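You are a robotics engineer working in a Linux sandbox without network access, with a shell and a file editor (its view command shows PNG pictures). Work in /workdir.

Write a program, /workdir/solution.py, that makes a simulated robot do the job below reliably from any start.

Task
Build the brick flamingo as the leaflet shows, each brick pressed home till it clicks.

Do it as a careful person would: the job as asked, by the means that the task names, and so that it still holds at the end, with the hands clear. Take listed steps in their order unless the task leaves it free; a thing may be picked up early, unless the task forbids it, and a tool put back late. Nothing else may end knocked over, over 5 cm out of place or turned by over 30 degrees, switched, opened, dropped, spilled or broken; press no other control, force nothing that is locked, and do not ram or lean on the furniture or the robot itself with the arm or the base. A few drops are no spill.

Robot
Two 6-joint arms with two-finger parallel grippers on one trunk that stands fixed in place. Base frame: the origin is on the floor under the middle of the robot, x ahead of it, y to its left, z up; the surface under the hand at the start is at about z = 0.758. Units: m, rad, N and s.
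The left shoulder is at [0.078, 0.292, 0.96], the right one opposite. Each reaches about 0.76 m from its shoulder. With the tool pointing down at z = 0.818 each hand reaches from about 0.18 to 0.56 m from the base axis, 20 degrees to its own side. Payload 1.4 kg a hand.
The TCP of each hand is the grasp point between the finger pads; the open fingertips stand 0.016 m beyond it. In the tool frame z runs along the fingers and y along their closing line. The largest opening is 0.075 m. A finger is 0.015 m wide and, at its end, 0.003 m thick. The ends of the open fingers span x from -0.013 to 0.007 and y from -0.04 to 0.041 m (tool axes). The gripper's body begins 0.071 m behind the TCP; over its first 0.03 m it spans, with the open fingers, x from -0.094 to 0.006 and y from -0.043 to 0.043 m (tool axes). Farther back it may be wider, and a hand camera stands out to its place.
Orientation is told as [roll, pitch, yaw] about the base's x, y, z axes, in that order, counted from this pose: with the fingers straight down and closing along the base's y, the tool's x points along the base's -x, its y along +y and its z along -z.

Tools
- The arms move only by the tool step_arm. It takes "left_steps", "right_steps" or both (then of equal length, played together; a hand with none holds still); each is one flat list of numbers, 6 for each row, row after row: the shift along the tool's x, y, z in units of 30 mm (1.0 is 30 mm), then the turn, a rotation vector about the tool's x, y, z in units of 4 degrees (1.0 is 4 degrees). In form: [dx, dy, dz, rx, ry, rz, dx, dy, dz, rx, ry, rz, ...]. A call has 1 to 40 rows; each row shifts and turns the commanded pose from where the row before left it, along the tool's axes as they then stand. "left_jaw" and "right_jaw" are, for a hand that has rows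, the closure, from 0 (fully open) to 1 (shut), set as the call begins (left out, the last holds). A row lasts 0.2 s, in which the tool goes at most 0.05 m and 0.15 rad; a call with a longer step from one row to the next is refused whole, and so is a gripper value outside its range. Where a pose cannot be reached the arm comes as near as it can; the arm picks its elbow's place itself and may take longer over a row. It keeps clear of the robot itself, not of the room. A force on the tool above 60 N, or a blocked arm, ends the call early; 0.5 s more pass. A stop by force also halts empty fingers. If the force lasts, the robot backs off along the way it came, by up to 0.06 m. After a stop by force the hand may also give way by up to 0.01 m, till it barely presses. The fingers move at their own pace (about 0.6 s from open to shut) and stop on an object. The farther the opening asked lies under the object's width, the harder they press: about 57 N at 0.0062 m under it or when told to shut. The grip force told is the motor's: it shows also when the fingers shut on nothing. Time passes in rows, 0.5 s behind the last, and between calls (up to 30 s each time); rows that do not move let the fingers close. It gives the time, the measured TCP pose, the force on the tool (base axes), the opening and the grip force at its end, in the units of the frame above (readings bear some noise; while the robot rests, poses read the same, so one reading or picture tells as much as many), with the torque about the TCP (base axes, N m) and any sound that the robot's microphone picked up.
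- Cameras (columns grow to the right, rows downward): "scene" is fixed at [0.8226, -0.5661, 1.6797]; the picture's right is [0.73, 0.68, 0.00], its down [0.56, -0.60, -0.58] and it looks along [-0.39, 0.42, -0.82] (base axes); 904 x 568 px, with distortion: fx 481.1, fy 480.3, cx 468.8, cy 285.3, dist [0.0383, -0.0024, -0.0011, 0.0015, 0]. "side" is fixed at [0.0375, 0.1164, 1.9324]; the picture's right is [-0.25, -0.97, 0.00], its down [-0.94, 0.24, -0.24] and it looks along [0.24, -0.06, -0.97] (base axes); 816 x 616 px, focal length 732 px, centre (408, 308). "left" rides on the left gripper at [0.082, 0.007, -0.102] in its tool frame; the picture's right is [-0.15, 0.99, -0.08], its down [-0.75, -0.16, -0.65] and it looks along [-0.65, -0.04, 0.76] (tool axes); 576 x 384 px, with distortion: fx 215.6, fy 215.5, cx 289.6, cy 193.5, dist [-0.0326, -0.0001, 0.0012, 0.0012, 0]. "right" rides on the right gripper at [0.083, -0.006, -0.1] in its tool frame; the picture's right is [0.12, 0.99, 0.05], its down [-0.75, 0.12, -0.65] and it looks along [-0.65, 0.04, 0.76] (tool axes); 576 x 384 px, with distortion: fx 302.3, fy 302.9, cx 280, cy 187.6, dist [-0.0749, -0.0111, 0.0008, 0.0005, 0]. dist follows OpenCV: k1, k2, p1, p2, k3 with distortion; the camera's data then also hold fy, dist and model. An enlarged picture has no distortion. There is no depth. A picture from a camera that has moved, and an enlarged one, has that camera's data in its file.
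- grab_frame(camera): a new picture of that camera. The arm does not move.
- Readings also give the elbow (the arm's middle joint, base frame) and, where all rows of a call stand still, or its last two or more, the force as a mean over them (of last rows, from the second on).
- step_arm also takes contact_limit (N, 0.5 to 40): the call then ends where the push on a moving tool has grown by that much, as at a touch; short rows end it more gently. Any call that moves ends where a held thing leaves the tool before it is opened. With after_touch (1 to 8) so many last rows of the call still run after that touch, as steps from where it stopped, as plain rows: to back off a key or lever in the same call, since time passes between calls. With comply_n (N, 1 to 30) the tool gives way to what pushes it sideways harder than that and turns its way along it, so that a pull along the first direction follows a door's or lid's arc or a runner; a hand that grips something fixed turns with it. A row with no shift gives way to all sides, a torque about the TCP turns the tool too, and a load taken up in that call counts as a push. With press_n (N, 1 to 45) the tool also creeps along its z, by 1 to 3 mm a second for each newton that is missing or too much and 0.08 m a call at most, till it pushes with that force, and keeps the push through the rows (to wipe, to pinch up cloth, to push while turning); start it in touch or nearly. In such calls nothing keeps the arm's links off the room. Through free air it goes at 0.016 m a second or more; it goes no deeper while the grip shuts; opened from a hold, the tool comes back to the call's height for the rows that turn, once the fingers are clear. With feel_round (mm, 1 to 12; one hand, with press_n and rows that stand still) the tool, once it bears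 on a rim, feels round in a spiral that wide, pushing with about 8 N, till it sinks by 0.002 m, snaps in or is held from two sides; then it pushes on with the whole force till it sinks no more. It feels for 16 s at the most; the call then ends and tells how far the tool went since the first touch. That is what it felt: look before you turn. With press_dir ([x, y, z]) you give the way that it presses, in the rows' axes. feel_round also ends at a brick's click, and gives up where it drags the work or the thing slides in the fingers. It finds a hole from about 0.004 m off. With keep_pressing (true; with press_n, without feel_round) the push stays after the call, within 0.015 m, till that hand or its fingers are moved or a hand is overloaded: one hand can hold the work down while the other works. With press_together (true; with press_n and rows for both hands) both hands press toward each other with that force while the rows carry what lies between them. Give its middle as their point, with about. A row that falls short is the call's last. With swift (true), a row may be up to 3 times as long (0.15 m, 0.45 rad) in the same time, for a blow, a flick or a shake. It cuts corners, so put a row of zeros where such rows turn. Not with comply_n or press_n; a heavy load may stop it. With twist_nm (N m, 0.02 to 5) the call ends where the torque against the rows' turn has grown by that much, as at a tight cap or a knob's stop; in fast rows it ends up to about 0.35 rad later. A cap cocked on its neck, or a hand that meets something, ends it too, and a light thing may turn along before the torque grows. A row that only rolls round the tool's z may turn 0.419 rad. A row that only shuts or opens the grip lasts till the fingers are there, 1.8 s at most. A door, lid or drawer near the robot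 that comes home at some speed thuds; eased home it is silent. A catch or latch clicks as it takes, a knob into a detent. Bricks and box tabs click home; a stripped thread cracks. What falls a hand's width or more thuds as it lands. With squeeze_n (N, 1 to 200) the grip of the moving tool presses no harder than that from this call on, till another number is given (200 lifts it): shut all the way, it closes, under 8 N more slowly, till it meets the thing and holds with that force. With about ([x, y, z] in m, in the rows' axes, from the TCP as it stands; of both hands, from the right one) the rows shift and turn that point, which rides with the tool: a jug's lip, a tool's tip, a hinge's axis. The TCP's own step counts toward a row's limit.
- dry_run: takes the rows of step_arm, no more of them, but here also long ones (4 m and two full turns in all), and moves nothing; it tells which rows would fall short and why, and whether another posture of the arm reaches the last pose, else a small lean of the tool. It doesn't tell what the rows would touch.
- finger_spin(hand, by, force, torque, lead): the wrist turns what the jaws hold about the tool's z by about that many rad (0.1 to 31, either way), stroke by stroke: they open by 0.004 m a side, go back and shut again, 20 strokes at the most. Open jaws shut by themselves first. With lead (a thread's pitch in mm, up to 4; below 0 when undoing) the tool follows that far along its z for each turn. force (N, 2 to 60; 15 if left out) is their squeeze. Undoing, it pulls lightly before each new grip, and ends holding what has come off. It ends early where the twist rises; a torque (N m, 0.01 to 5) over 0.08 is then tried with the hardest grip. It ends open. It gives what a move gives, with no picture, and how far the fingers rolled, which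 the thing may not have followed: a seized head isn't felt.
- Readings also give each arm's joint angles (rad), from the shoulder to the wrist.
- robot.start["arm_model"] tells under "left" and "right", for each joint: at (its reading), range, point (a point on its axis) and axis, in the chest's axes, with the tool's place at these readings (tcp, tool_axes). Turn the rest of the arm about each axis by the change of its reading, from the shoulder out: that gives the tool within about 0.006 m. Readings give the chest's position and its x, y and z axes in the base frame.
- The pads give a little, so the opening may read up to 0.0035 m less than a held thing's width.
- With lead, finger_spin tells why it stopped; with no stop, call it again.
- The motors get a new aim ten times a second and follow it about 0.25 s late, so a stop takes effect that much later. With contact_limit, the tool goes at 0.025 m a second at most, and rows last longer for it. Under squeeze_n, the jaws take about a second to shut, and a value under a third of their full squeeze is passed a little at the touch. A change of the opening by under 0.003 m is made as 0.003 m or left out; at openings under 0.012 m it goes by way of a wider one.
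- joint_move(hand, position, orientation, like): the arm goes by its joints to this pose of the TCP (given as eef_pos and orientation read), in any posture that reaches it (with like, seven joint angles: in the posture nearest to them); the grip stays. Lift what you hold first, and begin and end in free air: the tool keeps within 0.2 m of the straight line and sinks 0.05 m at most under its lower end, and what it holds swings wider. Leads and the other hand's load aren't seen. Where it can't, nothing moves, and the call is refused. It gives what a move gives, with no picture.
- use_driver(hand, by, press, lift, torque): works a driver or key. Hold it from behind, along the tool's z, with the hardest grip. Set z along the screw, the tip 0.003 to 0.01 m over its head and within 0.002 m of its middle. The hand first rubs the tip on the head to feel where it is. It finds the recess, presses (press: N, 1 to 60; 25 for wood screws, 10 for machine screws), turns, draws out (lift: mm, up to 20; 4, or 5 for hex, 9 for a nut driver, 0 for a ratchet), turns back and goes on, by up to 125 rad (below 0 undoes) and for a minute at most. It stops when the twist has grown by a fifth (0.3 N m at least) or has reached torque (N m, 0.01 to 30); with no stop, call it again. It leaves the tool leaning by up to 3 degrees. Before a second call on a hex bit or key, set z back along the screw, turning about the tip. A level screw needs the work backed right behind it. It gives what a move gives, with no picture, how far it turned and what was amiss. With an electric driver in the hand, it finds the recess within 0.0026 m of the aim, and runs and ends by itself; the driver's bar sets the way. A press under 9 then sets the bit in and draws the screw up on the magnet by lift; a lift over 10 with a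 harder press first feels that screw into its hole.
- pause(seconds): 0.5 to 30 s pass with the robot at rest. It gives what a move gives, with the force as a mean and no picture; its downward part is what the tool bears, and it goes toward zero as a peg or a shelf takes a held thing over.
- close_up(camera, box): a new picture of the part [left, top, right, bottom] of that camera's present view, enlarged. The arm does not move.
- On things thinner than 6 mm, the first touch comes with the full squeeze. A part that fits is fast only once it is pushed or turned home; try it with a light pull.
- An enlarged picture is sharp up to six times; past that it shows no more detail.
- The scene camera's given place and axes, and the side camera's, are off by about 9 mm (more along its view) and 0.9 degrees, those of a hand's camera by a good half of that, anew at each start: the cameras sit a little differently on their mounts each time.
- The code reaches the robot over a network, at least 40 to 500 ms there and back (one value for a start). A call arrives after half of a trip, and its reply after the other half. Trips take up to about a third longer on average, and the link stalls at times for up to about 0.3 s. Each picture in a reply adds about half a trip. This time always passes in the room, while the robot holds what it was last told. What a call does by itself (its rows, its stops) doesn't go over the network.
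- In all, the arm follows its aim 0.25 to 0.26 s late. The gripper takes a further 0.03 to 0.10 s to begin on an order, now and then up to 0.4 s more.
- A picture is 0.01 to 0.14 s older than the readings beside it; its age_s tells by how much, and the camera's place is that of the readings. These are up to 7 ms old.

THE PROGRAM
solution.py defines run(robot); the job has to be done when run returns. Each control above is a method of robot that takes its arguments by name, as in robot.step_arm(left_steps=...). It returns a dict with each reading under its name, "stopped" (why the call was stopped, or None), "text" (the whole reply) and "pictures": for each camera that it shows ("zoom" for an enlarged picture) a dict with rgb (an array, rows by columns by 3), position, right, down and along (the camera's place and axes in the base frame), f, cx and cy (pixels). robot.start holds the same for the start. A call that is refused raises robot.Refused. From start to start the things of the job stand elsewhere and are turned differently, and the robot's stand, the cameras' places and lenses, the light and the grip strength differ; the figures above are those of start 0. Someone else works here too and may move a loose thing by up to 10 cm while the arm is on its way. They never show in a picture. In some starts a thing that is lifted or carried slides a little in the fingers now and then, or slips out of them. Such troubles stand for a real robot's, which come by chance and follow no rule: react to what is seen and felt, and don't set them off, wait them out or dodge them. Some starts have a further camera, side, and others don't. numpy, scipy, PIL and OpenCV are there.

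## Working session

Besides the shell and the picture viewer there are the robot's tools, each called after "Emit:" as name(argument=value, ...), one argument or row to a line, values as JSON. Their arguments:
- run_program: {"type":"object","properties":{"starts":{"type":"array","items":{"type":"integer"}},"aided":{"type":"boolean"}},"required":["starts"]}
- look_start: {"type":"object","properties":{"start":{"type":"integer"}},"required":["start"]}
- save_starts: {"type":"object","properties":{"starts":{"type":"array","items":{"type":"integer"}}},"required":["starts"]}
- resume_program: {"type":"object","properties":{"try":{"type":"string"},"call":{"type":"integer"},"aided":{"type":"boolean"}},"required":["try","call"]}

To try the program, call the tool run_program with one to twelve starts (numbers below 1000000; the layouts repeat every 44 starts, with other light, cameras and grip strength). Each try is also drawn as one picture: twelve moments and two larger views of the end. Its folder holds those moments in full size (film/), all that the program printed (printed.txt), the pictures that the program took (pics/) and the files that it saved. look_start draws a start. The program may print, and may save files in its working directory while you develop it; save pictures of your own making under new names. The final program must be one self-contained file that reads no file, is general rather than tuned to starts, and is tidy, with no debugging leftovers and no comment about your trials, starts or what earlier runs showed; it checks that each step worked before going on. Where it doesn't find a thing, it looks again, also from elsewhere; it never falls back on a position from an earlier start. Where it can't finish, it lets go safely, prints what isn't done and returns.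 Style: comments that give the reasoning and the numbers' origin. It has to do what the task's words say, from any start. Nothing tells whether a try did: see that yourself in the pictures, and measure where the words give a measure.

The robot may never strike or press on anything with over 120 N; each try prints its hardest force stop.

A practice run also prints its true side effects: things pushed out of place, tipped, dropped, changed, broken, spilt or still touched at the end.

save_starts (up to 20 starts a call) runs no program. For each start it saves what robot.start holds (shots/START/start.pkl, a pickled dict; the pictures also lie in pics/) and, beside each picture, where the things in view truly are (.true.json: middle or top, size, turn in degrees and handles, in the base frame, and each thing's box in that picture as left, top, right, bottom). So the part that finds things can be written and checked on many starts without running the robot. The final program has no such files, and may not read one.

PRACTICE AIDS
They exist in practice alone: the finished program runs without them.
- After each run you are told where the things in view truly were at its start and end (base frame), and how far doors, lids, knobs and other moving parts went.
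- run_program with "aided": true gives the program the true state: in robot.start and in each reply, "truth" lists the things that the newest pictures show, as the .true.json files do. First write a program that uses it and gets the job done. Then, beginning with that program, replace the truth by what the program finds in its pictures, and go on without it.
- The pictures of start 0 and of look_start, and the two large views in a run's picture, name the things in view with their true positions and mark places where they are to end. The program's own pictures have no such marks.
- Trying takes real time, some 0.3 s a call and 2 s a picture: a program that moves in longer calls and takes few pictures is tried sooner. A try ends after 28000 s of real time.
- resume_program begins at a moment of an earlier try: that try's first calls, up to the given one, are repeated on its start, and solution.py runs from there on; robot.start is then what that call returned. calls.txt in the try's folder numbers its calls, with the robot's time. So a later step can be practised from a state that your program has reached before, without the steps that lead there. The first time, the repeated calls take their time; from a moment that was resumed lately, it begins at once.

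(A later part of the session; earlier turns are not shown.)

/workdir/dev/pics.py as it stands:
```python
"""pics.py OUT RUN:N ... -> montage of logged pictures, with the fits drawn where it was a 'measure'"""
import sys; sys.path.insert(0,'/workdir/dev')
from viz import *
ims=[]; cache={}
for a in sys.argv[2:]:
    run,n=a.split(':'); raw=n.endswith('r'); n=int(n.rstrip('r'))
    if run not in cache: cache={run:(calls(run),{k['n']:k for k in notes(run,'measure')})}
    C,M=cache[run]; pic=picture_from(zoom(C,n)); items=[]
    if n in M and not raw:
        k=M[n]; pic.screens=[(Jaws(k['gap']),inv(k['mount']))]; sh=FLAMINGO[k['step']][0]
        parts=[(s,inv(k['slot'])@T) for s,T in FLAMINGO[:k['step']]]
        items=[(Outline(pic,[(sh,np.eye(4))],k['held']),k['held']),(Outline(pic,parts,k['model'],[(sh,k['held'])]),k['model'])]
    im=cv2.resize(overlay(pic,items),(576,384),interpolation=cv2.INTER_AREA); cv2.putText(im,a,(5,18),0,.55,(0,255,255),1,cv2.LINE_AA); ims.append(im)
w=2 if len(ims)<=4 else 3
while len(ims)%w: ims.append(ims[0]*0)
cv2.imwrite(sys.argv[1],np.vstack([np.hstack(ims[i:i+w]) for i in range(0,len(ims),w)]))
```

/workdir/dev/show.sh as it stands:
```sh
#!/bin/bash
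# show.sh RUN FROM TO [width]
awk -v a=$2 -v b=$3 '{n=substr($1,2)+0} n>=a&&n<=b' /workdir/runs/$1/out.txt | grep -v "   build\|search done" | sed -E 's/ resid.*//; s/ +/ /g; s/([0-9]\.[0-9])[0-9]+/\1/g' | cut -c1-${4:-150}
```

```bash
cd /workdir && dev/show.sh 042_start149 443 545 170; ls runs/042_start149 runs/042_start149/film
```

```text
#443 left [1.0 0.8 0.3 0.2 -0.2 -0.0]
#443 BUILT 9
#443 -- state, built 9 t 1007 cpu 64.5
#443 plan (1.4)
#443 pick right red slope [460 -113 778] lean [0.0] twist 0 pad [-3.0 0.0 13] [0.4 1.0 -0.4 -0.5 -0.0 -0.1]
#445 again red slope 0.7 True [-0.9 5.9 -8.0] 0.6 ((red slope 147)) 147
#447 down 0.9 [-1.1 2.3 -0.5] [-0.8 -2.7 3.6]
#448 settled [0.1 -1.0 0.5]
#449 gently 37.4
#449 too wide 37.4 [0.2 -3.3 0.5]
#455 gently 37.4
#455 too wide 37.4 [0.1 -2.8 2.1]
#459 gently 37.7
#459 too wide 37.7 [0.1 -2.1 4.1]
#465 gently 37.4
#465 too wide 37.4 [-0.8 -1.8 4.4]
#471 gently 37.4
#471 too wide 37.4 [0.5 -1.0 7.5]
#477 gently 37.1
#477 too wide 37.1 [-0.9 -0.7 8.0]
#482 INTERRUPTED the fingers did not shut on the sides of the red slope
#484 -- state, built 9 t 1052 cpu 65.2
#484 plan (6.5)
#484 pick right red slope [458 -104 770] lean [0.0] twist 0 pad [-3.0 0.0 13] [0.4 1.0 -0.5 -0.5 -0.0 -0.2]
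#486 again red slope 0.6 True [0.0 1.4 0.0] 0.6 ((red slope 127)) 127
#488 down 0.9 [-0.7 1.6 -0.6] [-1.5 -1.6 3.3]
#490 settled [0.2 0.0 0.9]
#491 gently 37.3
#491 too wide 37.3 [1.8 -2.0 1.3]
#497 gently 37.4
#497 too wide 37.4 [1.0 -1.4 2.9]
#503 gently 37.1
#503 too wide 37.1 [-0.9 -1.5 2.7]
#509 gently 37.2
#509 too wide 37.2 [-0.9 -0.6 5.6]
#513 gently 37.4
#513 too wide 37.4 [0.5 0.0 7.8]
#519 gently 37.4
#519 too wide 37.4 [-0.6 -0.7 7.7]
#524 INTERRUPTED the fingers did not shut on the sides of the red slope
#526 -- state, built 9 t 1094 cpu 65.9
#526 plan (11.8)
#526 pick right red slope [458 -101 769] lean [0.0] twist 28 pad [-3.0 -0.0 16] [0.4 1.0 -0.5 -0.5 -0.0 0.2]
#528 again red slope 0.7 True [-0.4 3.1 1.1] 0.7 () 110
#530 down 0.8 [0.3 0.0 -1.2] [-2.0 -0.3 2.7]
#534 settled [-1.5 -0.1 -1.8]
#535 gently 47.3
#538 hold 0.9 [12 3.0 1.8 0.9 0.0 -0.7] 36.9
#538 deliver [inf] 4.9
#538 put right red slope [498 -240 770] -90
#540 hold 1.0 [-0.2 0.0 0.3 -0.1 -0.0 -0.0] 36.9
#541 landed [-0.9 4.7 0.3 0.9 -0.3 -0.0]
#545 left brick 1.0 [-0.2 0.6 -1.9 -1.5 0.3 1.9]
#545 -- state, built 9 t 1133 cpu 68
#545 plan (1.3)
#545 pick right red slope [504 -239 771] lean [0.0] twist 0 pad [-3.0 0.0 13] [0.0 0.8 -0.1 -0.6 -0.0 -1.6]
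runs/042_start149:
calls.txt
film
film.png
log.pkl
notes.pkl
out.txt
pics
printed.txt
solution.py

runs/042_start149/film:
00_0s.png
01_37s.png
02_94s.png
03_135s.png
04_193s.png
05_312s.png
06_432s.png
07_671s.png
08_791s.png
09_927s.png
10_1144s.png
11_1293s.png
```

View /workdir/runs/042_start149/film.png

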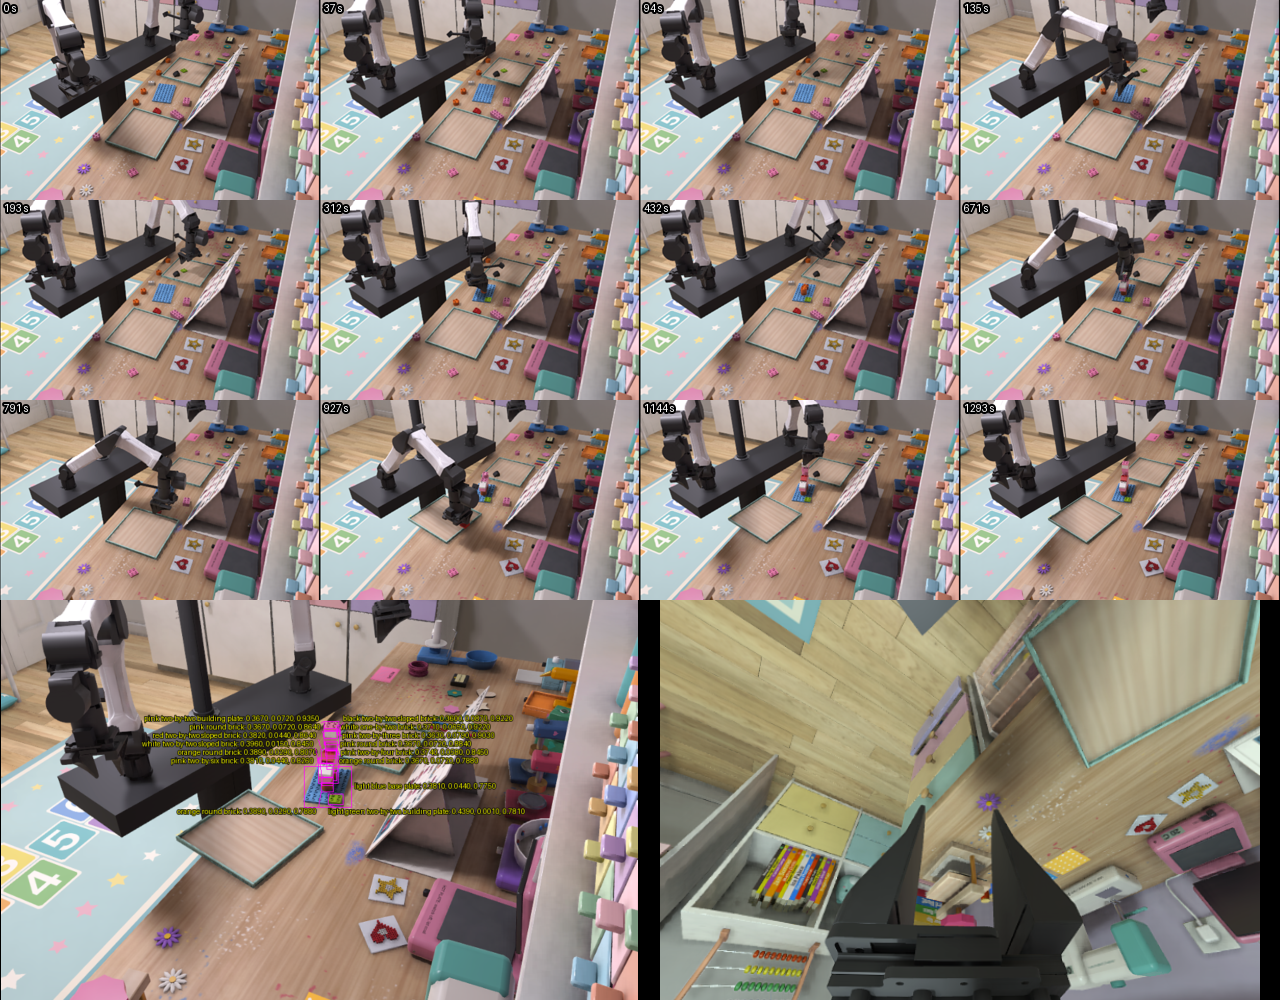

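```bash
cd /workdir && grep -a "gently\|   hold" runs/042_start149/out.txt | cut -c1-90 | head -50; grep -n "PITCH *=" src/*.py; tail -3 runs/042_start149/calls.txt; tail -3 runs/042_start149/out.txt
```

```text
#140    gently 31.5
#143    hold 0.953 [-0.35 0.03 0.06 -0.03 0.89 -0.49] 30.6
#147    hold 0.873 [0.04 -0.05 -0.12 -0.24 0.05 -0.17] 30.6
#188    gently 31.3
#191    hold 0.834 [-0.71 1.46 0.77 -0.07 -0.60 -0.18] 30.6
#195    hold 0.86 [0.04 -0.12 0.18 -0.06 0.09 0.00] 30.6
#215    gently 31.3
#218    hold 0.777 [0.54 0.58 0.61 -1.26 -0.22 -0.15] 30.7
#222    hold 0.858 [-0.08 -0.09 0.23 0.12 0.10 -0.00] 30.6
#242    gently 31.2
#245    hold 0.832 [-0.35 0.69 0.12 -0.57 -0.48 -0.33] 30.6
#249    hold 0.848 [0.03 -0.09 0.11 -0.10 0.07 0.10] 30.6
#271    gently 31.2
#274    hold 0.881 [-0.20 0.59 -0.30 -0.76 0.46 -0.10] 30.7
#278    hold 0.956 [0.04 -0.05 -0.07 -0.09 -0.16 0.06] 30.7
#299    gently 33.4
#302    hold 0.858 [-1.03 -3.13 2.82 -15 0.97 -0.17] 32.8
#304    hold 0.919 [0.03 0.01 0.04 0.18 -0.25 -0.03] 32.8
#315    gently 31.5
#318    hold 0.816 [-0.24 -0.11 0.35 0.02 -0.48 0.16] 30.7
#322    hold 0.854 [0.07 -0.05 0.02 -0.11 -0.05 -0.03] 30.7
#350    gently 31.2
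#353    hold 0.999 [0.98 -0.09 0.91 -0.44 -0.48 0.19] 30.6
#357    hold 0.916 [0.08 0.06 0.10 0.39 -0.05 -0.23] 30.6
#381    gently 31.5
#384    hold 0.914 [-1.36 -0.10 0.04 -0.50 0.45 0.07] 30.8
#388    hold 0.938 [0.04 0.04 -0.03 0.14 -0.11 0.01] 30.8
#413    gently 31.3
#416    hold 0.809 [-0.05 -0.41 1.16 -1.11 -0.02 0.32] 30.7
#420    hold 0.873 [0.00 -0.17 0.27 0.09 0.00 -0.06] 30.7
#449    gently 37.4
#455    gently 37.4
#459    gently 37.7
#465    gently 37.4
#471    gently 37.4
#477    gently 37.1
#491    gently 37.3
#497    gently 37.4
#503    gently 37.1
#509    gently 37.2
#513    gently 37.4
#519    gently 37.4
#535    gently 47.3
#538    hold 0.945 [12 3.05 1.87 0.95 0.03 -0.78] 36.9
#540    hold 1.01 [-0.26 0.00 0.32 -0.11 -0.08 -0.01] 36.9
#553    gently 37.3
#556    gently 37.3
#562    gently 37.2
#567    gently 37.4
#573    gently 37.4
src/b_shapes.py:9:PITCH = 16 * MM
773 1286.2 s close_up
774 1292.3 s step_arm
775 1293.2 s joint_move
#773 BUILT 15
#775 -- state, built 15 t 1699 cpu 98.4
#775 firm up True 15 15
```

```bash
cd /workdir && dev/show.sh 042_start149 293 443 170 | grep -v "measure\|hover"; sed -n 1,60p src/b_shapes.py
```

```text
#293 left [-0.1 -1.3 0.6 -0.1 -0.0 0.0]
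#293 BUILT 5
#293 -- state, built 5 t 647 cpu 48
#293 plan (7.2)
#293 pick left pink 2x6 brick [581 439 769] lean [15] twist 15 pad [8.0 -0.0 20] [0.3 1.0 -0.4 -0.7 -0.1 1.1]
#295 again pink 2x6 brick 0.9 True [0.2 -1.7 -0.0] 0.6 () 379
#297 down 0.9 [-0.7 -0.1 -0.0] [0.0 1.6 4.4]
#298 settled [0.0 0.1 -0.2]
#299 gently 33.4
#302 hold 0.8 [-1.0 -3.1 2.8 -15 0.9 -0.1] 32.8
#302 deliver [inf inf] 6.9
#302 put left pink 2x6 brick [390 312 770] 120
#304 hold 0.9 [0.0 0.0 0.0 0.1 -0.2 -0.0] 32.8
#305 landed [-0.1 0.1 3.2 0.0 -0.1 0.1]
#309 left brick 0.9 [0.3 -2.2 0.5 -0.0 -0.1 1.1]
#309 -- state, built 5 t 678 cpu 49.7
#309 plan (0.9)
#309 pick left pink 2x6 brick [389 313 774] lean [0.0] twist 0 pad [8.0 -0.0 13] [-0.0 0.4 0.4 -0.9 0.0 -0.9]
#311 again pink 2x6 brick 0.8 True [3.6 1.0 -0.2] 0.4 () 310
#313 down 0.8 [-0.4 1.2 -0.6] [-1.7 -0.3 3.9]
#314 settled [-0.1 -0.2 -0.0]
#315 gently 31.5
#318 hold 0.8 [-0.2 -0.1 0.3 0.0 -0.4 0.1] 30.7
#318 deliver [0.2 inf] inf
#320 attach left pink 2x6 brick [-0.7 0.7 -0.1 -0.5 -0.0 -0.3] lean 0.4
#322 hold 0.8 [0.0 -0.0 0.0 -0.1 -0.0 -0.0] 30.7
#330 landed
#332 press 12 
#334 press 26 click
#339 left [-0.3 -0.6 0.8 0.0 0.1 0.1]
#339 BUILT 6
#339 -- state, built 6 t 747 cpu 53.2
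#339 plan (1.6)
#339 pick right white slope [269 70 771] lean [0.0] twist 0 pad [-3.0 0.0 16] [0.9 0.7 0.0 -0.7 -0.0 -1.8]
#343 again white slope 0.7 True [1.7 0.4 0.2] 0.4 () 121
#345 down 0.9 [1.0 -0.4 -0.4] [-1.1 -0.5 2.2]
#349 settled [-1.2 -1.0 -0.3]
#350 gently 31.2
#353 hold 0.9 [0.9 -0.0 0.9 -0.4 -0.4 0.1] 30.6
#353 deliver [0.7] inf
#355 attach right white slope [0.8 0.9 -0.5 -0.3 0.0 1.2] lean 0.6
#357 hold 0.9 [0.0 0.0 0.1 0.3 -0.0 -0.2] 30.6
#365 landed
#367 press 12 click
#372 left [0.8 0.7 0.4 0.2 -0.3 0.0]
#372 BUILT 7
#372 -- state, built 7 t 825 cpu 56.4
#372 plan (4.1)
#372 pick right pink 2x4 brick [551 -68 770] lean [20] twist 0 pad [-8.0 0.0 15] [0.4 1.1 -0.7 -0.6 -0.2 -0.6]
#374 again pink 2x4 brick 0.9 True [1.0 -1.6 -0.0] 0.2 ((pink 2x4 brick 250)) 250
#376 down 0.8 [-0.5 0.0 -0.5] [-0.4 -0.3 4.6]
#380 settled [0.6 1.6 0.4]
#381 gently 31.5
#384 hold 0.9 [-1.3 -0.1 0.0 -0.5 0.4 0.0] 30.8
#384 deliver [2.7 inf] inf
#386 attach right pink 2x4 brick [0.7 0.8 -0.4 -0.4 0.3 1.2] lean 20.5
#388 hold 0.9 [0.0 0.0 -0.0 0.1 -0.1 0.0] 30.8
#396 landed
#398 press 12 
#400 press 26 click
#405 left [1.7 0.6 0.5 0.0 -0.5 0.1]
#405 BUILT 8
#405 -- state, built 8 t 917 cpu 60.5
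#405 plan (1.3)
#405 pick right pink round brick [365 -401 770] lean [0.0] twist 0 pad [0.0 0.0 13] [-0.2 0.5 0.3 -0.8 0.0 0.4]
#407 again pink round brick 0.7 True [0.8 0.3 -0.8] 0.1 () 103
#409 down 0.7 [1.2 1.8 -1.0] [-3.4 -1.7 3.3]
#412 settled [-0.0 -0.9 -0.6]
#413 gently 31.3
#416 hold 0.8 [-0.0 -0.4 1.1 -1.1 -0.0 0.3] 30.7
#416 deliver [inf 1.1 inf inf] inf
#418 attach right pink round brick [0.8 0.8 -0.5 -0.3 -0.0 -1.9] lean 1.1
#420 hold 0.8 [0.0 -0.1 0.2 0.0 0.0 -0.0] 30.7
#426 landed
#436 landed
#438 press 12 click
#443 left [1.0 0.8 0.3 0.2 -0.2 -0.0]
#443 BUILT 9
#443 -- state, built 9 t 1007 cpu 64.5
#443 plan (1.4)
#443 pick right red slope [460 -113 778] lean [0.0] twist 0 pad [-3.0 0.0 13] [0.4 1.0 -0.4 -0.5 -0.0 -0.1]
from a_geom import *


# ----------------------------------------------------------------------------
# Brick shapes
# ----------------------------------------------------------------------------

# Twice the usual toy-brick grid; stud and lip sizes are measured in close-ups.
PITCH = 16 * MM
BRICK_HEIGHT = 19.2 * MM
PLATE_HEIGHT = 6.4 * MM
PLAY = 0.3 * MM                # a brick's side stands this far inside its grid cell ...
ROUND_PLAY = 0.4 * MM          # ... and a round one's this far
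STUD_HEIGHT = 4.2 * MM
STUD_RADIUS = 4.8 * MM
STUD_BEVEL = 0.2 * MM
HOLE_RADIUS = 3.1 * MM
SLOPE_LIP = 7.1 * MM           # upright rim at the foot of a slope
EDGE_STEP = 1.3 * MM           # spacing of the points that stand for an edge


class Convex:
    """A convex solid, kept as the planes of its faces."""

    def __init__(self, corners):
        self.corners = np.asarray(corners, float)
        self.planes = np.unique(ConvexHull(self.corners).equations.round(7), axis=0)

    def hides(self, points, eye):
        """Which of the lines of sight from eye to the points pass through it."""
        height = points @ self.planes[:, :3].T + self.planes[:, 3] + 0.02 * MM
        rate = (eye - points) @ self.planes[:, :3].T
        t = -height / np.where(np.abs(rate) < 1e-12, 1e-12, rate)
        enter = np.where(rate < 0, t, 0).max(1)
        leave = np.where(rate >= 0, t, 1).min(1)
        return enter < leave


class Cylinders:
    """Upright cylinders of one size."""

    def __init__(self, centres, radius, bottom, top):
        self.centres = np.asarray(centres, float).reshape(-1, 2)
        self.radius, self.bottom, self.top = radius, bottom, top

    def hides(self, points, eye):
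        ray = eye - points
        rise = np.where(np.abs(ray[:, 2]) < 1e-9, 1e-9, ray[:, 2])
        ends = (np.array([[self.bottom + 0.02 * MM], [self.top - 0.02 * MM]]) - points[:, 2]) / rise
        enter, leave = np.maximum(ends.min(0), 0), np.minimum(ends.max(0), 1)
        hidden = np.zeros(len(points), bool)
        k = np.flatnonzero(enter < leave)
        dx, dy = (self.centres[:, i] - points[k, i, None] for i in (0, 1))
        rx, ry = ray[k, :1], ray[k, 1:2]
        t = np.clip((dx * rx + dy * ry) / (rx * rx + ry * ry + 1e-12), enter[k, None], leave[k, None])
        hidden[k] = (np.hypot(dx - t * rx, dy - t * ry) < self.radius - 0.05 * MM).any(1)
        return hidden

    def rims(self, height, radius=None):
        """Points and tangents of a level circle on each cylinder."""
```

```bash
cd /workdir && dev/show.sh 042_start149 545 600 170 | grep -v "measure\|hover"; R=042_start149; python3 dev/pics.py /tmp/p.png $R:374 $R:376 $R:407 $R:409 $R:416 $R:445 $R:447 $R:538 $R:551
```

```text
#545 left brick 1.0 [-0.2 0.6 -1.9 -1.5 0.3 1.9]
#545 -- state, built 9 t 1133 cpu 68
#545 plan (1.3)
#545 pick right red slope [504 -239 771] lean [0.0] twist 0 pad [-3.0 0.0 13] [0.0 0.8 -0.1 -0.6 -0.0 -1.6]
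#547 again red slope 0.7 True [0.6 -1.7 -2.7] 0.4 ((red slope 126)) 126
#549 down 1.0 [0.0 -0.1 -0.3] [-0.5 -0.4 2.1]
#552 settled [-0.5 0.4 0.9]
#553 gently 37.3
#553 too wide 37.3 [-2.2 0.2 1.4]
#556 gently 37.3
#556 too wide 37.3 [-1.0 1.3 1.5]
#562 gently 37.2
#562 too wide 37.2 [-1.2 -0.2 2.9]
#567 gently 37.4
#567 too wide 37.4 [-0.7 -0.3 5.6]
#573 gently 37.4
#573 too wide 37.4 [-0.4 -0.2 6.7]
#579 gently 31.1
#582 hold 1.0 [-0.6 -0.2 0.3 -0.7 -0.0 -0.5] 30.8
#582 deliver [4.8] 5.0
#584 attach right red slope [0.7 0.8 -0.4 -0.3 -0.0 -1.8] lean 0.7
#586 hold 1.0 [-0.1 0.0 0.1 -0.0 0.1 0.3] 30.7
#592 landed
#594 press 12 click
#599 left [-1.1 0.9 0.4 0.3 -0.1 -0.1]
#599 BUILT 10
#599 -- state, built 10 t 1222 cpu 72.7
#599 plan (0.9)
#599 pick left pink round brick [274 522 770] lean [0.0] twist 0 pad [0.0 0.0 13] [0.9 0.4 0.4 -0.9 -0.0 0.7]Traceback (most recent call last):
  File "/workdir/dev/pics.py", line 8, in <module>
    C,M=cache[run]; pic=picture_from(zoom(C,n)); items=[]
                                     ~~~~^^^^^
  File "/workdir/dev/rig.py", line 56, in zoom
    p=C[n][2]['pictures']['zoom']; return dict(p,rgb=cv2.imdecode(p['png'],1)[...,::-1]) if 'png' in p else p
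      ~~~~~~~~~~~~~~~~~~~^^^^^^^^
KeyError: 'zoom'
```

View /tmp/p.png

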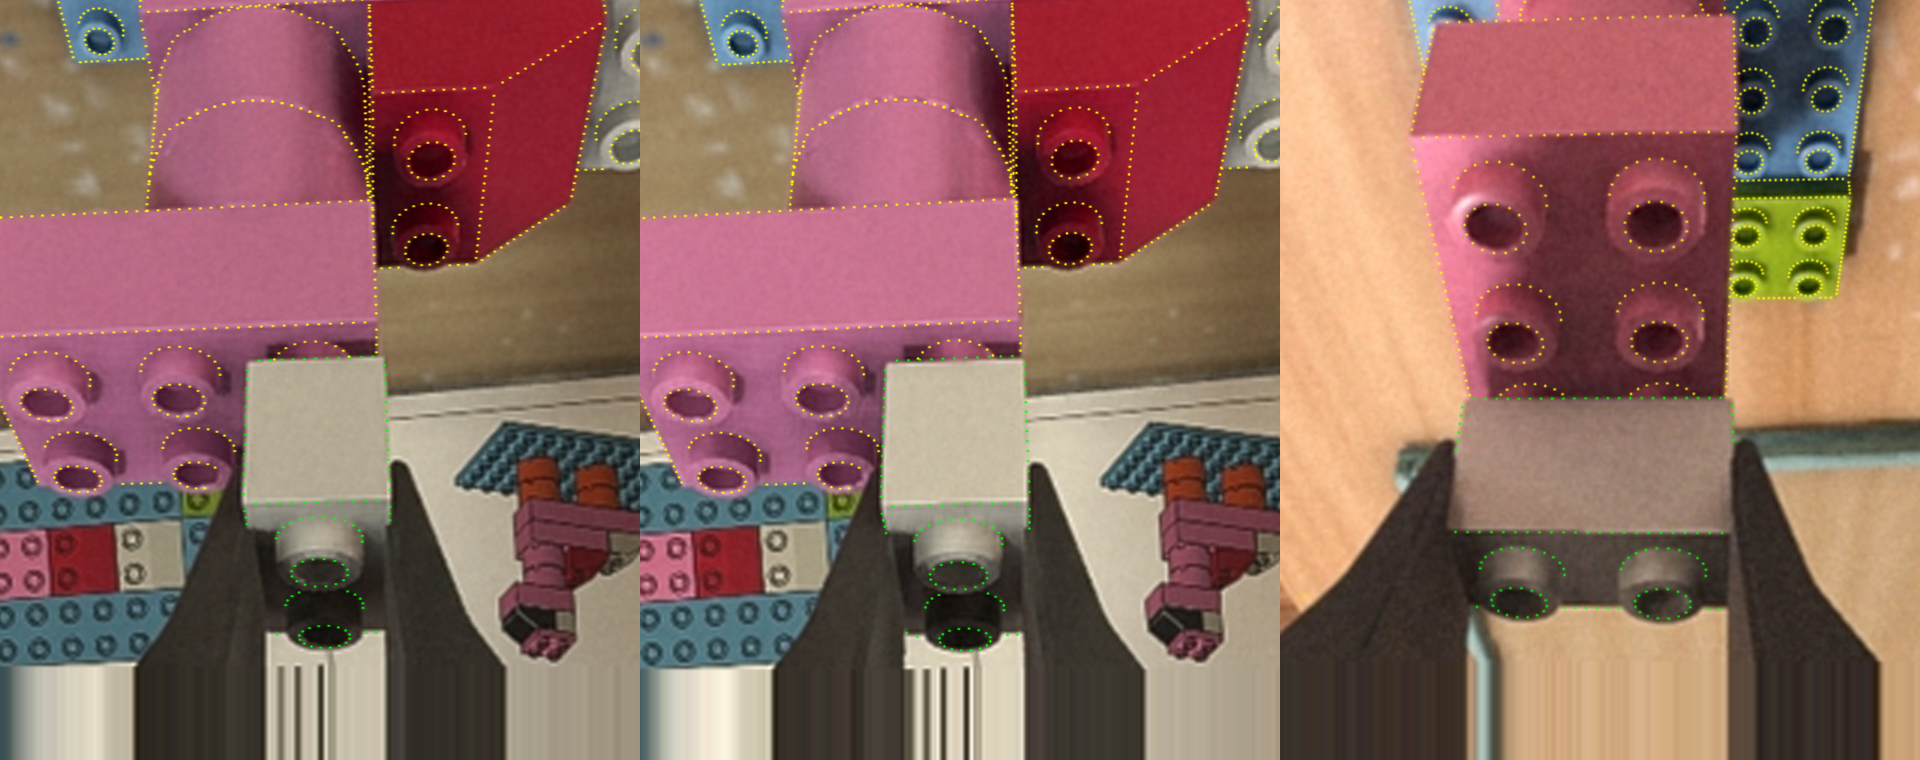

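```bash
cd /workdir && R=042_start149; python3 dev/pics.py /tmp/p.png $R:374 $R:376 $R:407 $R:445 $R:447 $R:530 $R:538 $R:547 $R:549
```

```text
(no output)
```

View /tmp/p.png

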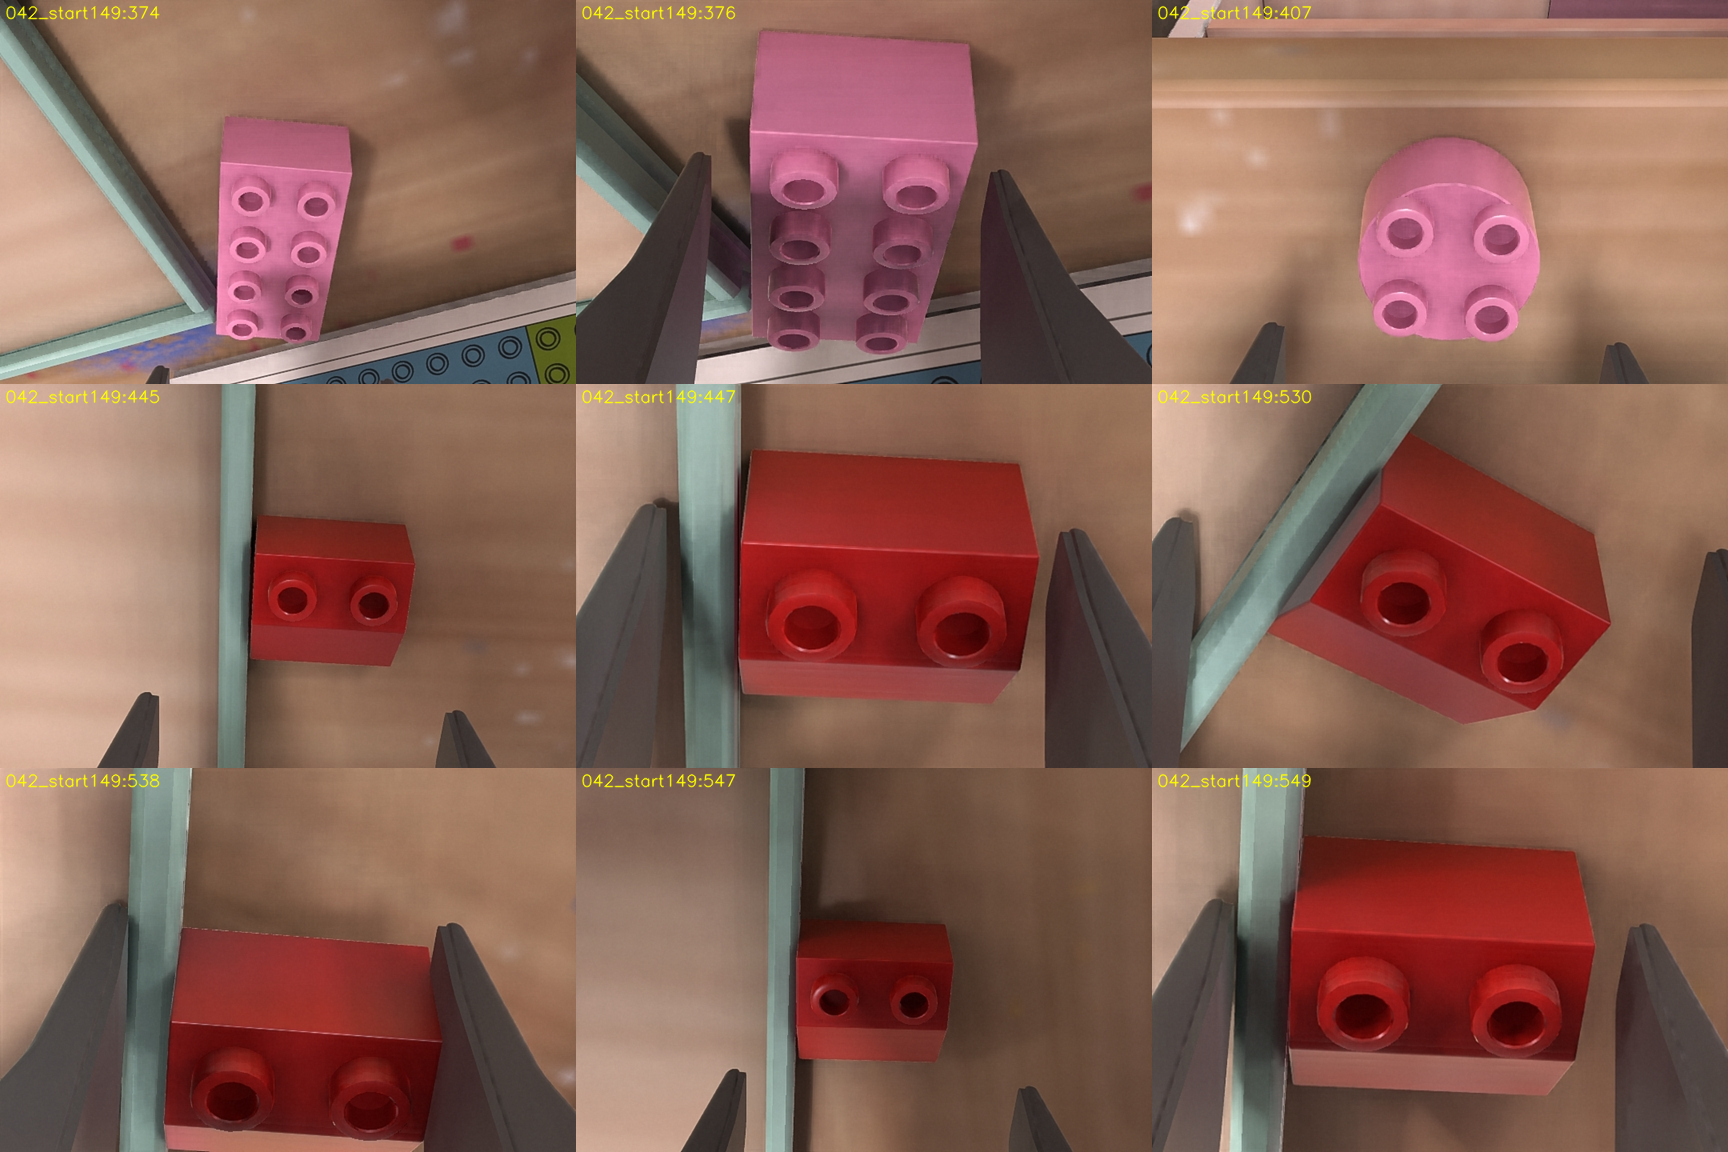

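```bash
cd /workdir && for d in runs/04[012]*; do awk -v d=$(basename $d) '/ pick /{p=$0; sk=($0 !~ /twist 0 /)} sk&&/gently/{g=g" "$3} sk&&/   hold/{split(p,a,"\\["); sub(/.*twist/,"twist",p); print d, a[1], substr(p,1,9), "gently",g, "firm",$NF, $4,$5,$6,$7,$8,$9; sk=0; g=""}' $d/out.txt; done; dev/show.sh 042_start153 1015 1135 170 | grep -v "measure\|hover\|gently"
```

```text
041_start135 #307 pick left white slope  twist 15  gently  38.4 firm 32.1 [2.51 -1.95 4.93 -8.68 0.09 -0.40]
041_start140 #317 pick left pink 2x6 brick  twist 15  gently  40.7 firm 32.8 [1.45 -3.29 1.56 -15 0.66 0.19]
041_start144 #686 pick right pink 2x3 brick  twist 15  gently  41.4 firm 32.4 [0.02 -2.23 3.82 -11 0.06 -0.10]
041_start145 #685 pick left white 1x2 brick  twist 28  gently  46.2 firm 34.3 [0.22 -1.63 -1.73 -2.94 5.90 28]
042_start148 #476 pick right red slope  twist 15  gently  33 firm 32.9 [-0.29 -3.45 1.96 -15 -0.20 0.11]
042_start149 #293 pick left pink 2x6 brick  twist 15  gently  33.4 firm 32.8 [-1.03 -3.13 2.82 -15 0.97 -0.17]
042_start149 #526 pick right red slope  twist 28  gently  47.3 firm 36.9 [12 3.05 1.87 0.95 0.03 -0.78]
042_start151 #657 pick left black slope  twist 15  gently  32.3 firm 31 [5.63 -1.84 1.75 -8.08 -1.18 -0.08]
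042_start152 #527 pick right red slope  twist 15  gently  33.8 firm 33.4 [5.10 -3.17 4.81 -15 -0.23 -0.51]
042_start153 #819 pick right red slope  twist 15  gently  32.3 firm 31.7 [0.22 -3.39 -1.95 -14 -0.10 0.34]
042_start155 #920 pick left pink 2x6 brick  twist 15  gently  32.1 firm 31.8 [1.95 -3.51 -3.08 -13 2.30 -1.69]
042_start156 #301 pick left pink 2x6 brick  twist 15  gently  34.1 firm 32.5 [-0.52 -3.08 -4.12 -13 -0.35 -0.10]
042_start156 #374 pick left white slope  twist 28  gently  36.3 firm 30.4 [16 -1.64 1.24 -1.01 0.26 -4.43]
#1015 left [0.2 -1.0 0.3 -0.2 0.0 0.0]
#1015 BUILT 14
#1015 -- state, built 14 t 2255 cpu 130
#1015 plan (8.5)
#1015 pick right pink 2x2 plate [516 -362 760] lean [10] twist 0 pad [0.0 0.0 9.8] [-0.2 0.8 -0.1 -0.8 0.0 -1.7]
#1017 again pink 2x2 plate 0.7 True [0.1 1.2 -0.8] 0.7 ((pink 2x2 plate 106)) 121
#1019 down 0.8 [0.4 0.3 -0.6] [-1.2 0.2 12]
#1023 settled [-0.7 0.9 9.8]
#1023 INTERRUPTED something keeps the fingers from the pink 2x2 plate
#1025 -- state, built 14 t 2270 cpu 131
#1025 plan (13)
#1025 pick right pink 2x2 plate [516 -360 759] lean [30] twist 0 pad [0.0 0.0 13] [-0.2 0.8 -0.2 -0.7 0.5 1.4]
#1027 again pink 2x2 plate 0.8 True [-0.0 0.8 1.1] 0.4 ((pink 2x2 plate 110)) 110
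#1029 down 0.7 [-0.0 0.3 -1.7] [-1.0 0.0 12]
#1033 settled [-0.9 -0.1 11]
#1033 INTERRUPTED something keeps the fingers from the pink 2x2 plate
#1035 -- state, built 14 t 2285 cpu 132
#1035 plan (13.8)
#1035 pick right pink 2x2 plate [516 -359 758] lean [30] twist 0 pad [0.0 0.0 13] [-0.2 0.9 -0.2 -0.7 0.5 1.4]
#1037 again pink 2x2 plate 0.8 True [-0.1 -0.3 1.3] 0.6 ((pink 2x2 plate 108)) 108
#1039 down 0.7 [0.0 -1.2 -0.9] [-0.6 1.4 12]
#1043 settled [-1.1 1.1 1.6]
#1044 too wide 39.3 [-2.5 3.6 3.6]
#1049 INTERRUPTED the fingers did not shut on the sides of the pink 2x2 plate
#1051 -- state, built 14 t 2301 cpu 132
#1051 plan (14.8)
#1051 pick right pink 2x2 plate [516 -361 759] lean [45] twist 0 pad [0.0 0.0 13] [-0.0 0.6 0.5 -1.9 -0.2 -0.2]
#1053 again pink 2x2 plate 0.5 True [0.4 0.5 0.9] 2.8 () 50.6
#1055 down 0.6 [-16 3.1 6.3] [13 -1.0 -4.6]
#1059 settled [1.8 -0.1 1.7]
#1061 INTERRUPTED the fingers did not shut on the sides of the pink 2x2 plate
#1063 -- state, built 14 t 2315 cpu 133
#1063 plan (8.5)
#1063 rake right pink 2x2 plate [500 -357 766] [-38 14 0.0] [0.0 1.0 -0.5 -0.2 -0.1 2.0]
#1065 again pink 2x2 plate 0.7 True [14 -5.0 -6.1] 0.5 () 124
#1065 INTERRUPTED the pink 2x2 plate has moved
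#1067 -- state, built 14 t 2321 cpu 134
#1067 plan (11.4)
#1067 pick right pink 2x2 plate [513 -362 760] lean [10] twist 0 pad [0.0 0.0 11] [-0.1 0.9 -0.3 -0.6 -0.1 -1.6]
#1069 again pink 2x2 plate 0.6 True [2.1 0.6 0.7] 0.5 ((pink 2x2 plate 97.9)) 97.9
#1071 down 0.7 [0.0 2.1 -1.3] [-1.9 -0.1 5.7]
#1075 settled [-2.4 -0.2 2.9]
#1076 too wide 37.4 [-4.1 1.0 3.5]
#1081 INTERRUPTED the fingers did not shut on the sides of the pink 2x2 plate
#1083 -- state, built 14 t 2341 cpu 134
#1083 plan (16.5)
#1083 rake right pink 2x2 plate [516 -359 759] [-122 44 0.0] [-0.2 0.9 -0.2 -0.9 0.2 -0.7]
#1085 again pink 2x2 plate 0.5 True [3.6 -0.4 -0.2] 0.6 () 109
#1087 down 0.8 [-0.1 -0.8 -0.0] [-1.6 0.4 3.0]
#1088 settled [0.5 0.7 0.7]
#1089 hooked [-0.8 1.9 1.9]
#1094 left brick 0.2 [13 -2.3 4.6 -1.5 -24 6.8]
#1096 again pink 2x2 plate 0.0 False [-7.3 8.5 3.3] 11.1 () -72.1
#1096 -- state, built 14 t 2360 cpu 135
#1106 new pink 2x2 plate [503 -354 758] -103 0
#1106 plan (15.2)
#1106 rake right pink 2x2 plate [503 -354 758] [-54 -45 0.0] [-0.2 1.1 -0.6 -0.4 0.6 0.0]
#1108 again pink 2x2 plate 0.7 True [-0.8 2.4 0.2] 0.1 ((pink 2x2 plate 136)) 136
#1110 down 0.8 [0.5 -0.4 0.5] [-2.6 1.5 2.9]
#1114 settled [-0.9 -0.2 -0.7]
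#1115 hooked [1.2 0.2 0.4]
#1120 left brick 0.8 [-1.0 -1.9 0.8 -1.6 -0.6 -0.1]
#1122 again pink 2x2 plate 0.8 True [2.2 4.0 0.8] 0.5 ((pink 2x2 plate 132)) 132
#1122 -- state, built 14 t 2387 cpu 137
#1122 plan (1.6)
#1122 pick right pink 2x2 plate [451 -393 760] lean [10] twist 0 pad [0.0 -0.0 9.8] [-0.0 0.7 0.0 -0.7 -0.1 1.3]
#1124 again pink 2x2 plate 0.8 True [1.9 0.5 -0.5] 1.0 ((pink 2x2 plate 131)) 131
#1126 down 0.8 [0.5 -0.9 -0.3] [-2.2 0.5 3.2]
#1130 settled [2.0 0.4 0.1]
#1134 hold 0.8 [0.6 -0.2 0.2 -0.8 -1.0 -0.0] 31
#1134 deliver [inf inf 0.9 inf] inf
```

```bash
cd /workdir && R=042_start153; python3 dev/pics.py /tmp/p.png $R:1017 $R:1019 $R:1027 $R:1053 $R:1069 $R:1085 $R:1094 $R:1106 $R:1122; dev/show.sh 042_start153 0 415 120 | grep -v "measure\|hover\|gently" | head -50
```

```text
#0 -- state, built 0 t 1.2 cpu 1.5
#3 left fingers 1.1 [-0.2 -5.2 -2.2 -0.1 -0.1 -0.0]
#6 right fingers 1.1 [-1.6 -4.3 10 0.1 0.0 0.2]
#43 calibrated [0.7 0.9 0.7 1.1 0.3 1.2 2.0 1.1 1.1 1.9 0.9 1.1] [453 -128 760] 76.5 ([0.6 0.3 -0.0 -0.5 -0.9 -0.1] [-0.
#69 leaflet [570 -96] -15 18.7 13.7
#88 new orange round brick [331 -526 760] -16.7 0
#90 new red slope [213 -382 758] 86.1 0
#92 new pink 2x3 brick [406 -356 764] -85.2 0
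#93 new pink 2x4 brick [441 -302 764] -52.9 0
#93 new pink 2x2 plate [516 -358 758] -20.4 0
#95 new white slope [326 -326 766] -179 0
#97 new black slope [265 -120 759] 116 0
#97 new pink round brick [343 -123 762] -103 0
#99 new white 1x2 brick [377 -3.7 765] -85.9 0
#99 new orange round brick [474 35 762] -168 0
#103 new orange round brick [587 114 762] -178 0
#105 new orange round brick [470 111 763] -93.9 0
#107 new green 2x2 plate [500 194 764] -62.9 0
#108 new pink 2x4 brick [582 230 762] -122 0
#114 new pink round brick [540 371 758] -120 0
#133 again pink 2x3 brick 0.8 True [-1.5 -0.6 0.1] 0.4 ((pink 2x3 brick 195) (white slope 124)) 195
#135 again pink 2x4 brick 0.7 True [0.8 -0.7 1.1] 0.1 ((pink 2x4 brick 235)) 236
#137 again pink 2x2 plate 0.7 True [1.8 -3.9 -0.0] 1.1 ((pink 2x2 plate 119)) 119
#139 again pink round brick 0.8 True [-1.0 0.8 -0.9] 0.4 ((black slope 139) (pink round brick 110)) 110
#143 again pink 2x4 brick 0.7 True [-0.1 -0.8 -0.5] 0.3 () 170
#145 again pink round brick 0.8 True [-0.9 -0.1 0.5] 0.7 ((pink round brick 123)) 123
#195 new white 1x2 brick [807 -313 794] 59 0
#325 again pink 2x3 brick 0.8 True [0.3 -1.6 -0.7] 1.0 ((pink 2x4 brick 215) (pink 2x3 brick 194)) 194
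#327 again pink 2x4 brick 0.8 True [0.0 0.3 0.3] 0.1 ((pink 2x4 brick 233) (pink 2x2 plate 122)) 233
#329 again pink 2x2 plate 0.6 True [-1.7 0.5 2.7] 7.7 ((pink 2x2 plate 122)) 117
#331 again pink round brick 0.7 True [2.0 0.5 -1.8] 0.9 ((black slope 140) (pink round brick 101)) 101
#335 again pink 2x4 brick 0.8 True [-1.4 -0.9 -0.5] 0.2 ((pink 2x6 brick 338) (green 2x2 plate 136)) 206
#335 new pink 2x6 brick [588 242 761] -122 0
#335 facing [0.2 0.2 0.2 0.2 0.2 2.0 0.5 0.5 0.5 0.7 0.6 1.1 1.9 2.1 1.9]
#335 facing [0.3 0.2 0.2 0.2 0.2 0.3 0.8 0.3 0.3 0.7 0.4 1.4 0.9 1.0 1.0]
#335 -- state, built 0 t 541 cpu 48.1
#335 plan (2.1)
#335 pick left green 2x2 plate [500 194 764] lean [10] twist 0 pad [0.0 0.0 12] [-0.2 0.8 -0.2 -0.7 0.1 0.6]
#337 again green 2x2 plate 0.8 True [-0.6 -1.6 -1.2] 0.3 ((green 2x2 plate 139)) 139
#339 down 0.8 [-0.3 -0.5 0.9] [-1.7 0.9 1.8]
#341 settled [0.3 -0.1 -1.0]
#345 hold 0.8 [0.2 -0.1 1.5 -0.2 0.2 0.1] 30.6
#345 deliver [1.3 inf inf 1.7] inf
#347 attach left green 2x2 plate [-0.7 1.1 -0.8 -0.5 0.0 0.5] lean 10.2
#349 hold 0.9 [-0.0 -0.3 0.2 -0.1 0.1 0.1] 30.6
#357 landed
#359 press 12 
#361 press 26 
#369 landed
#371 press 12 
```

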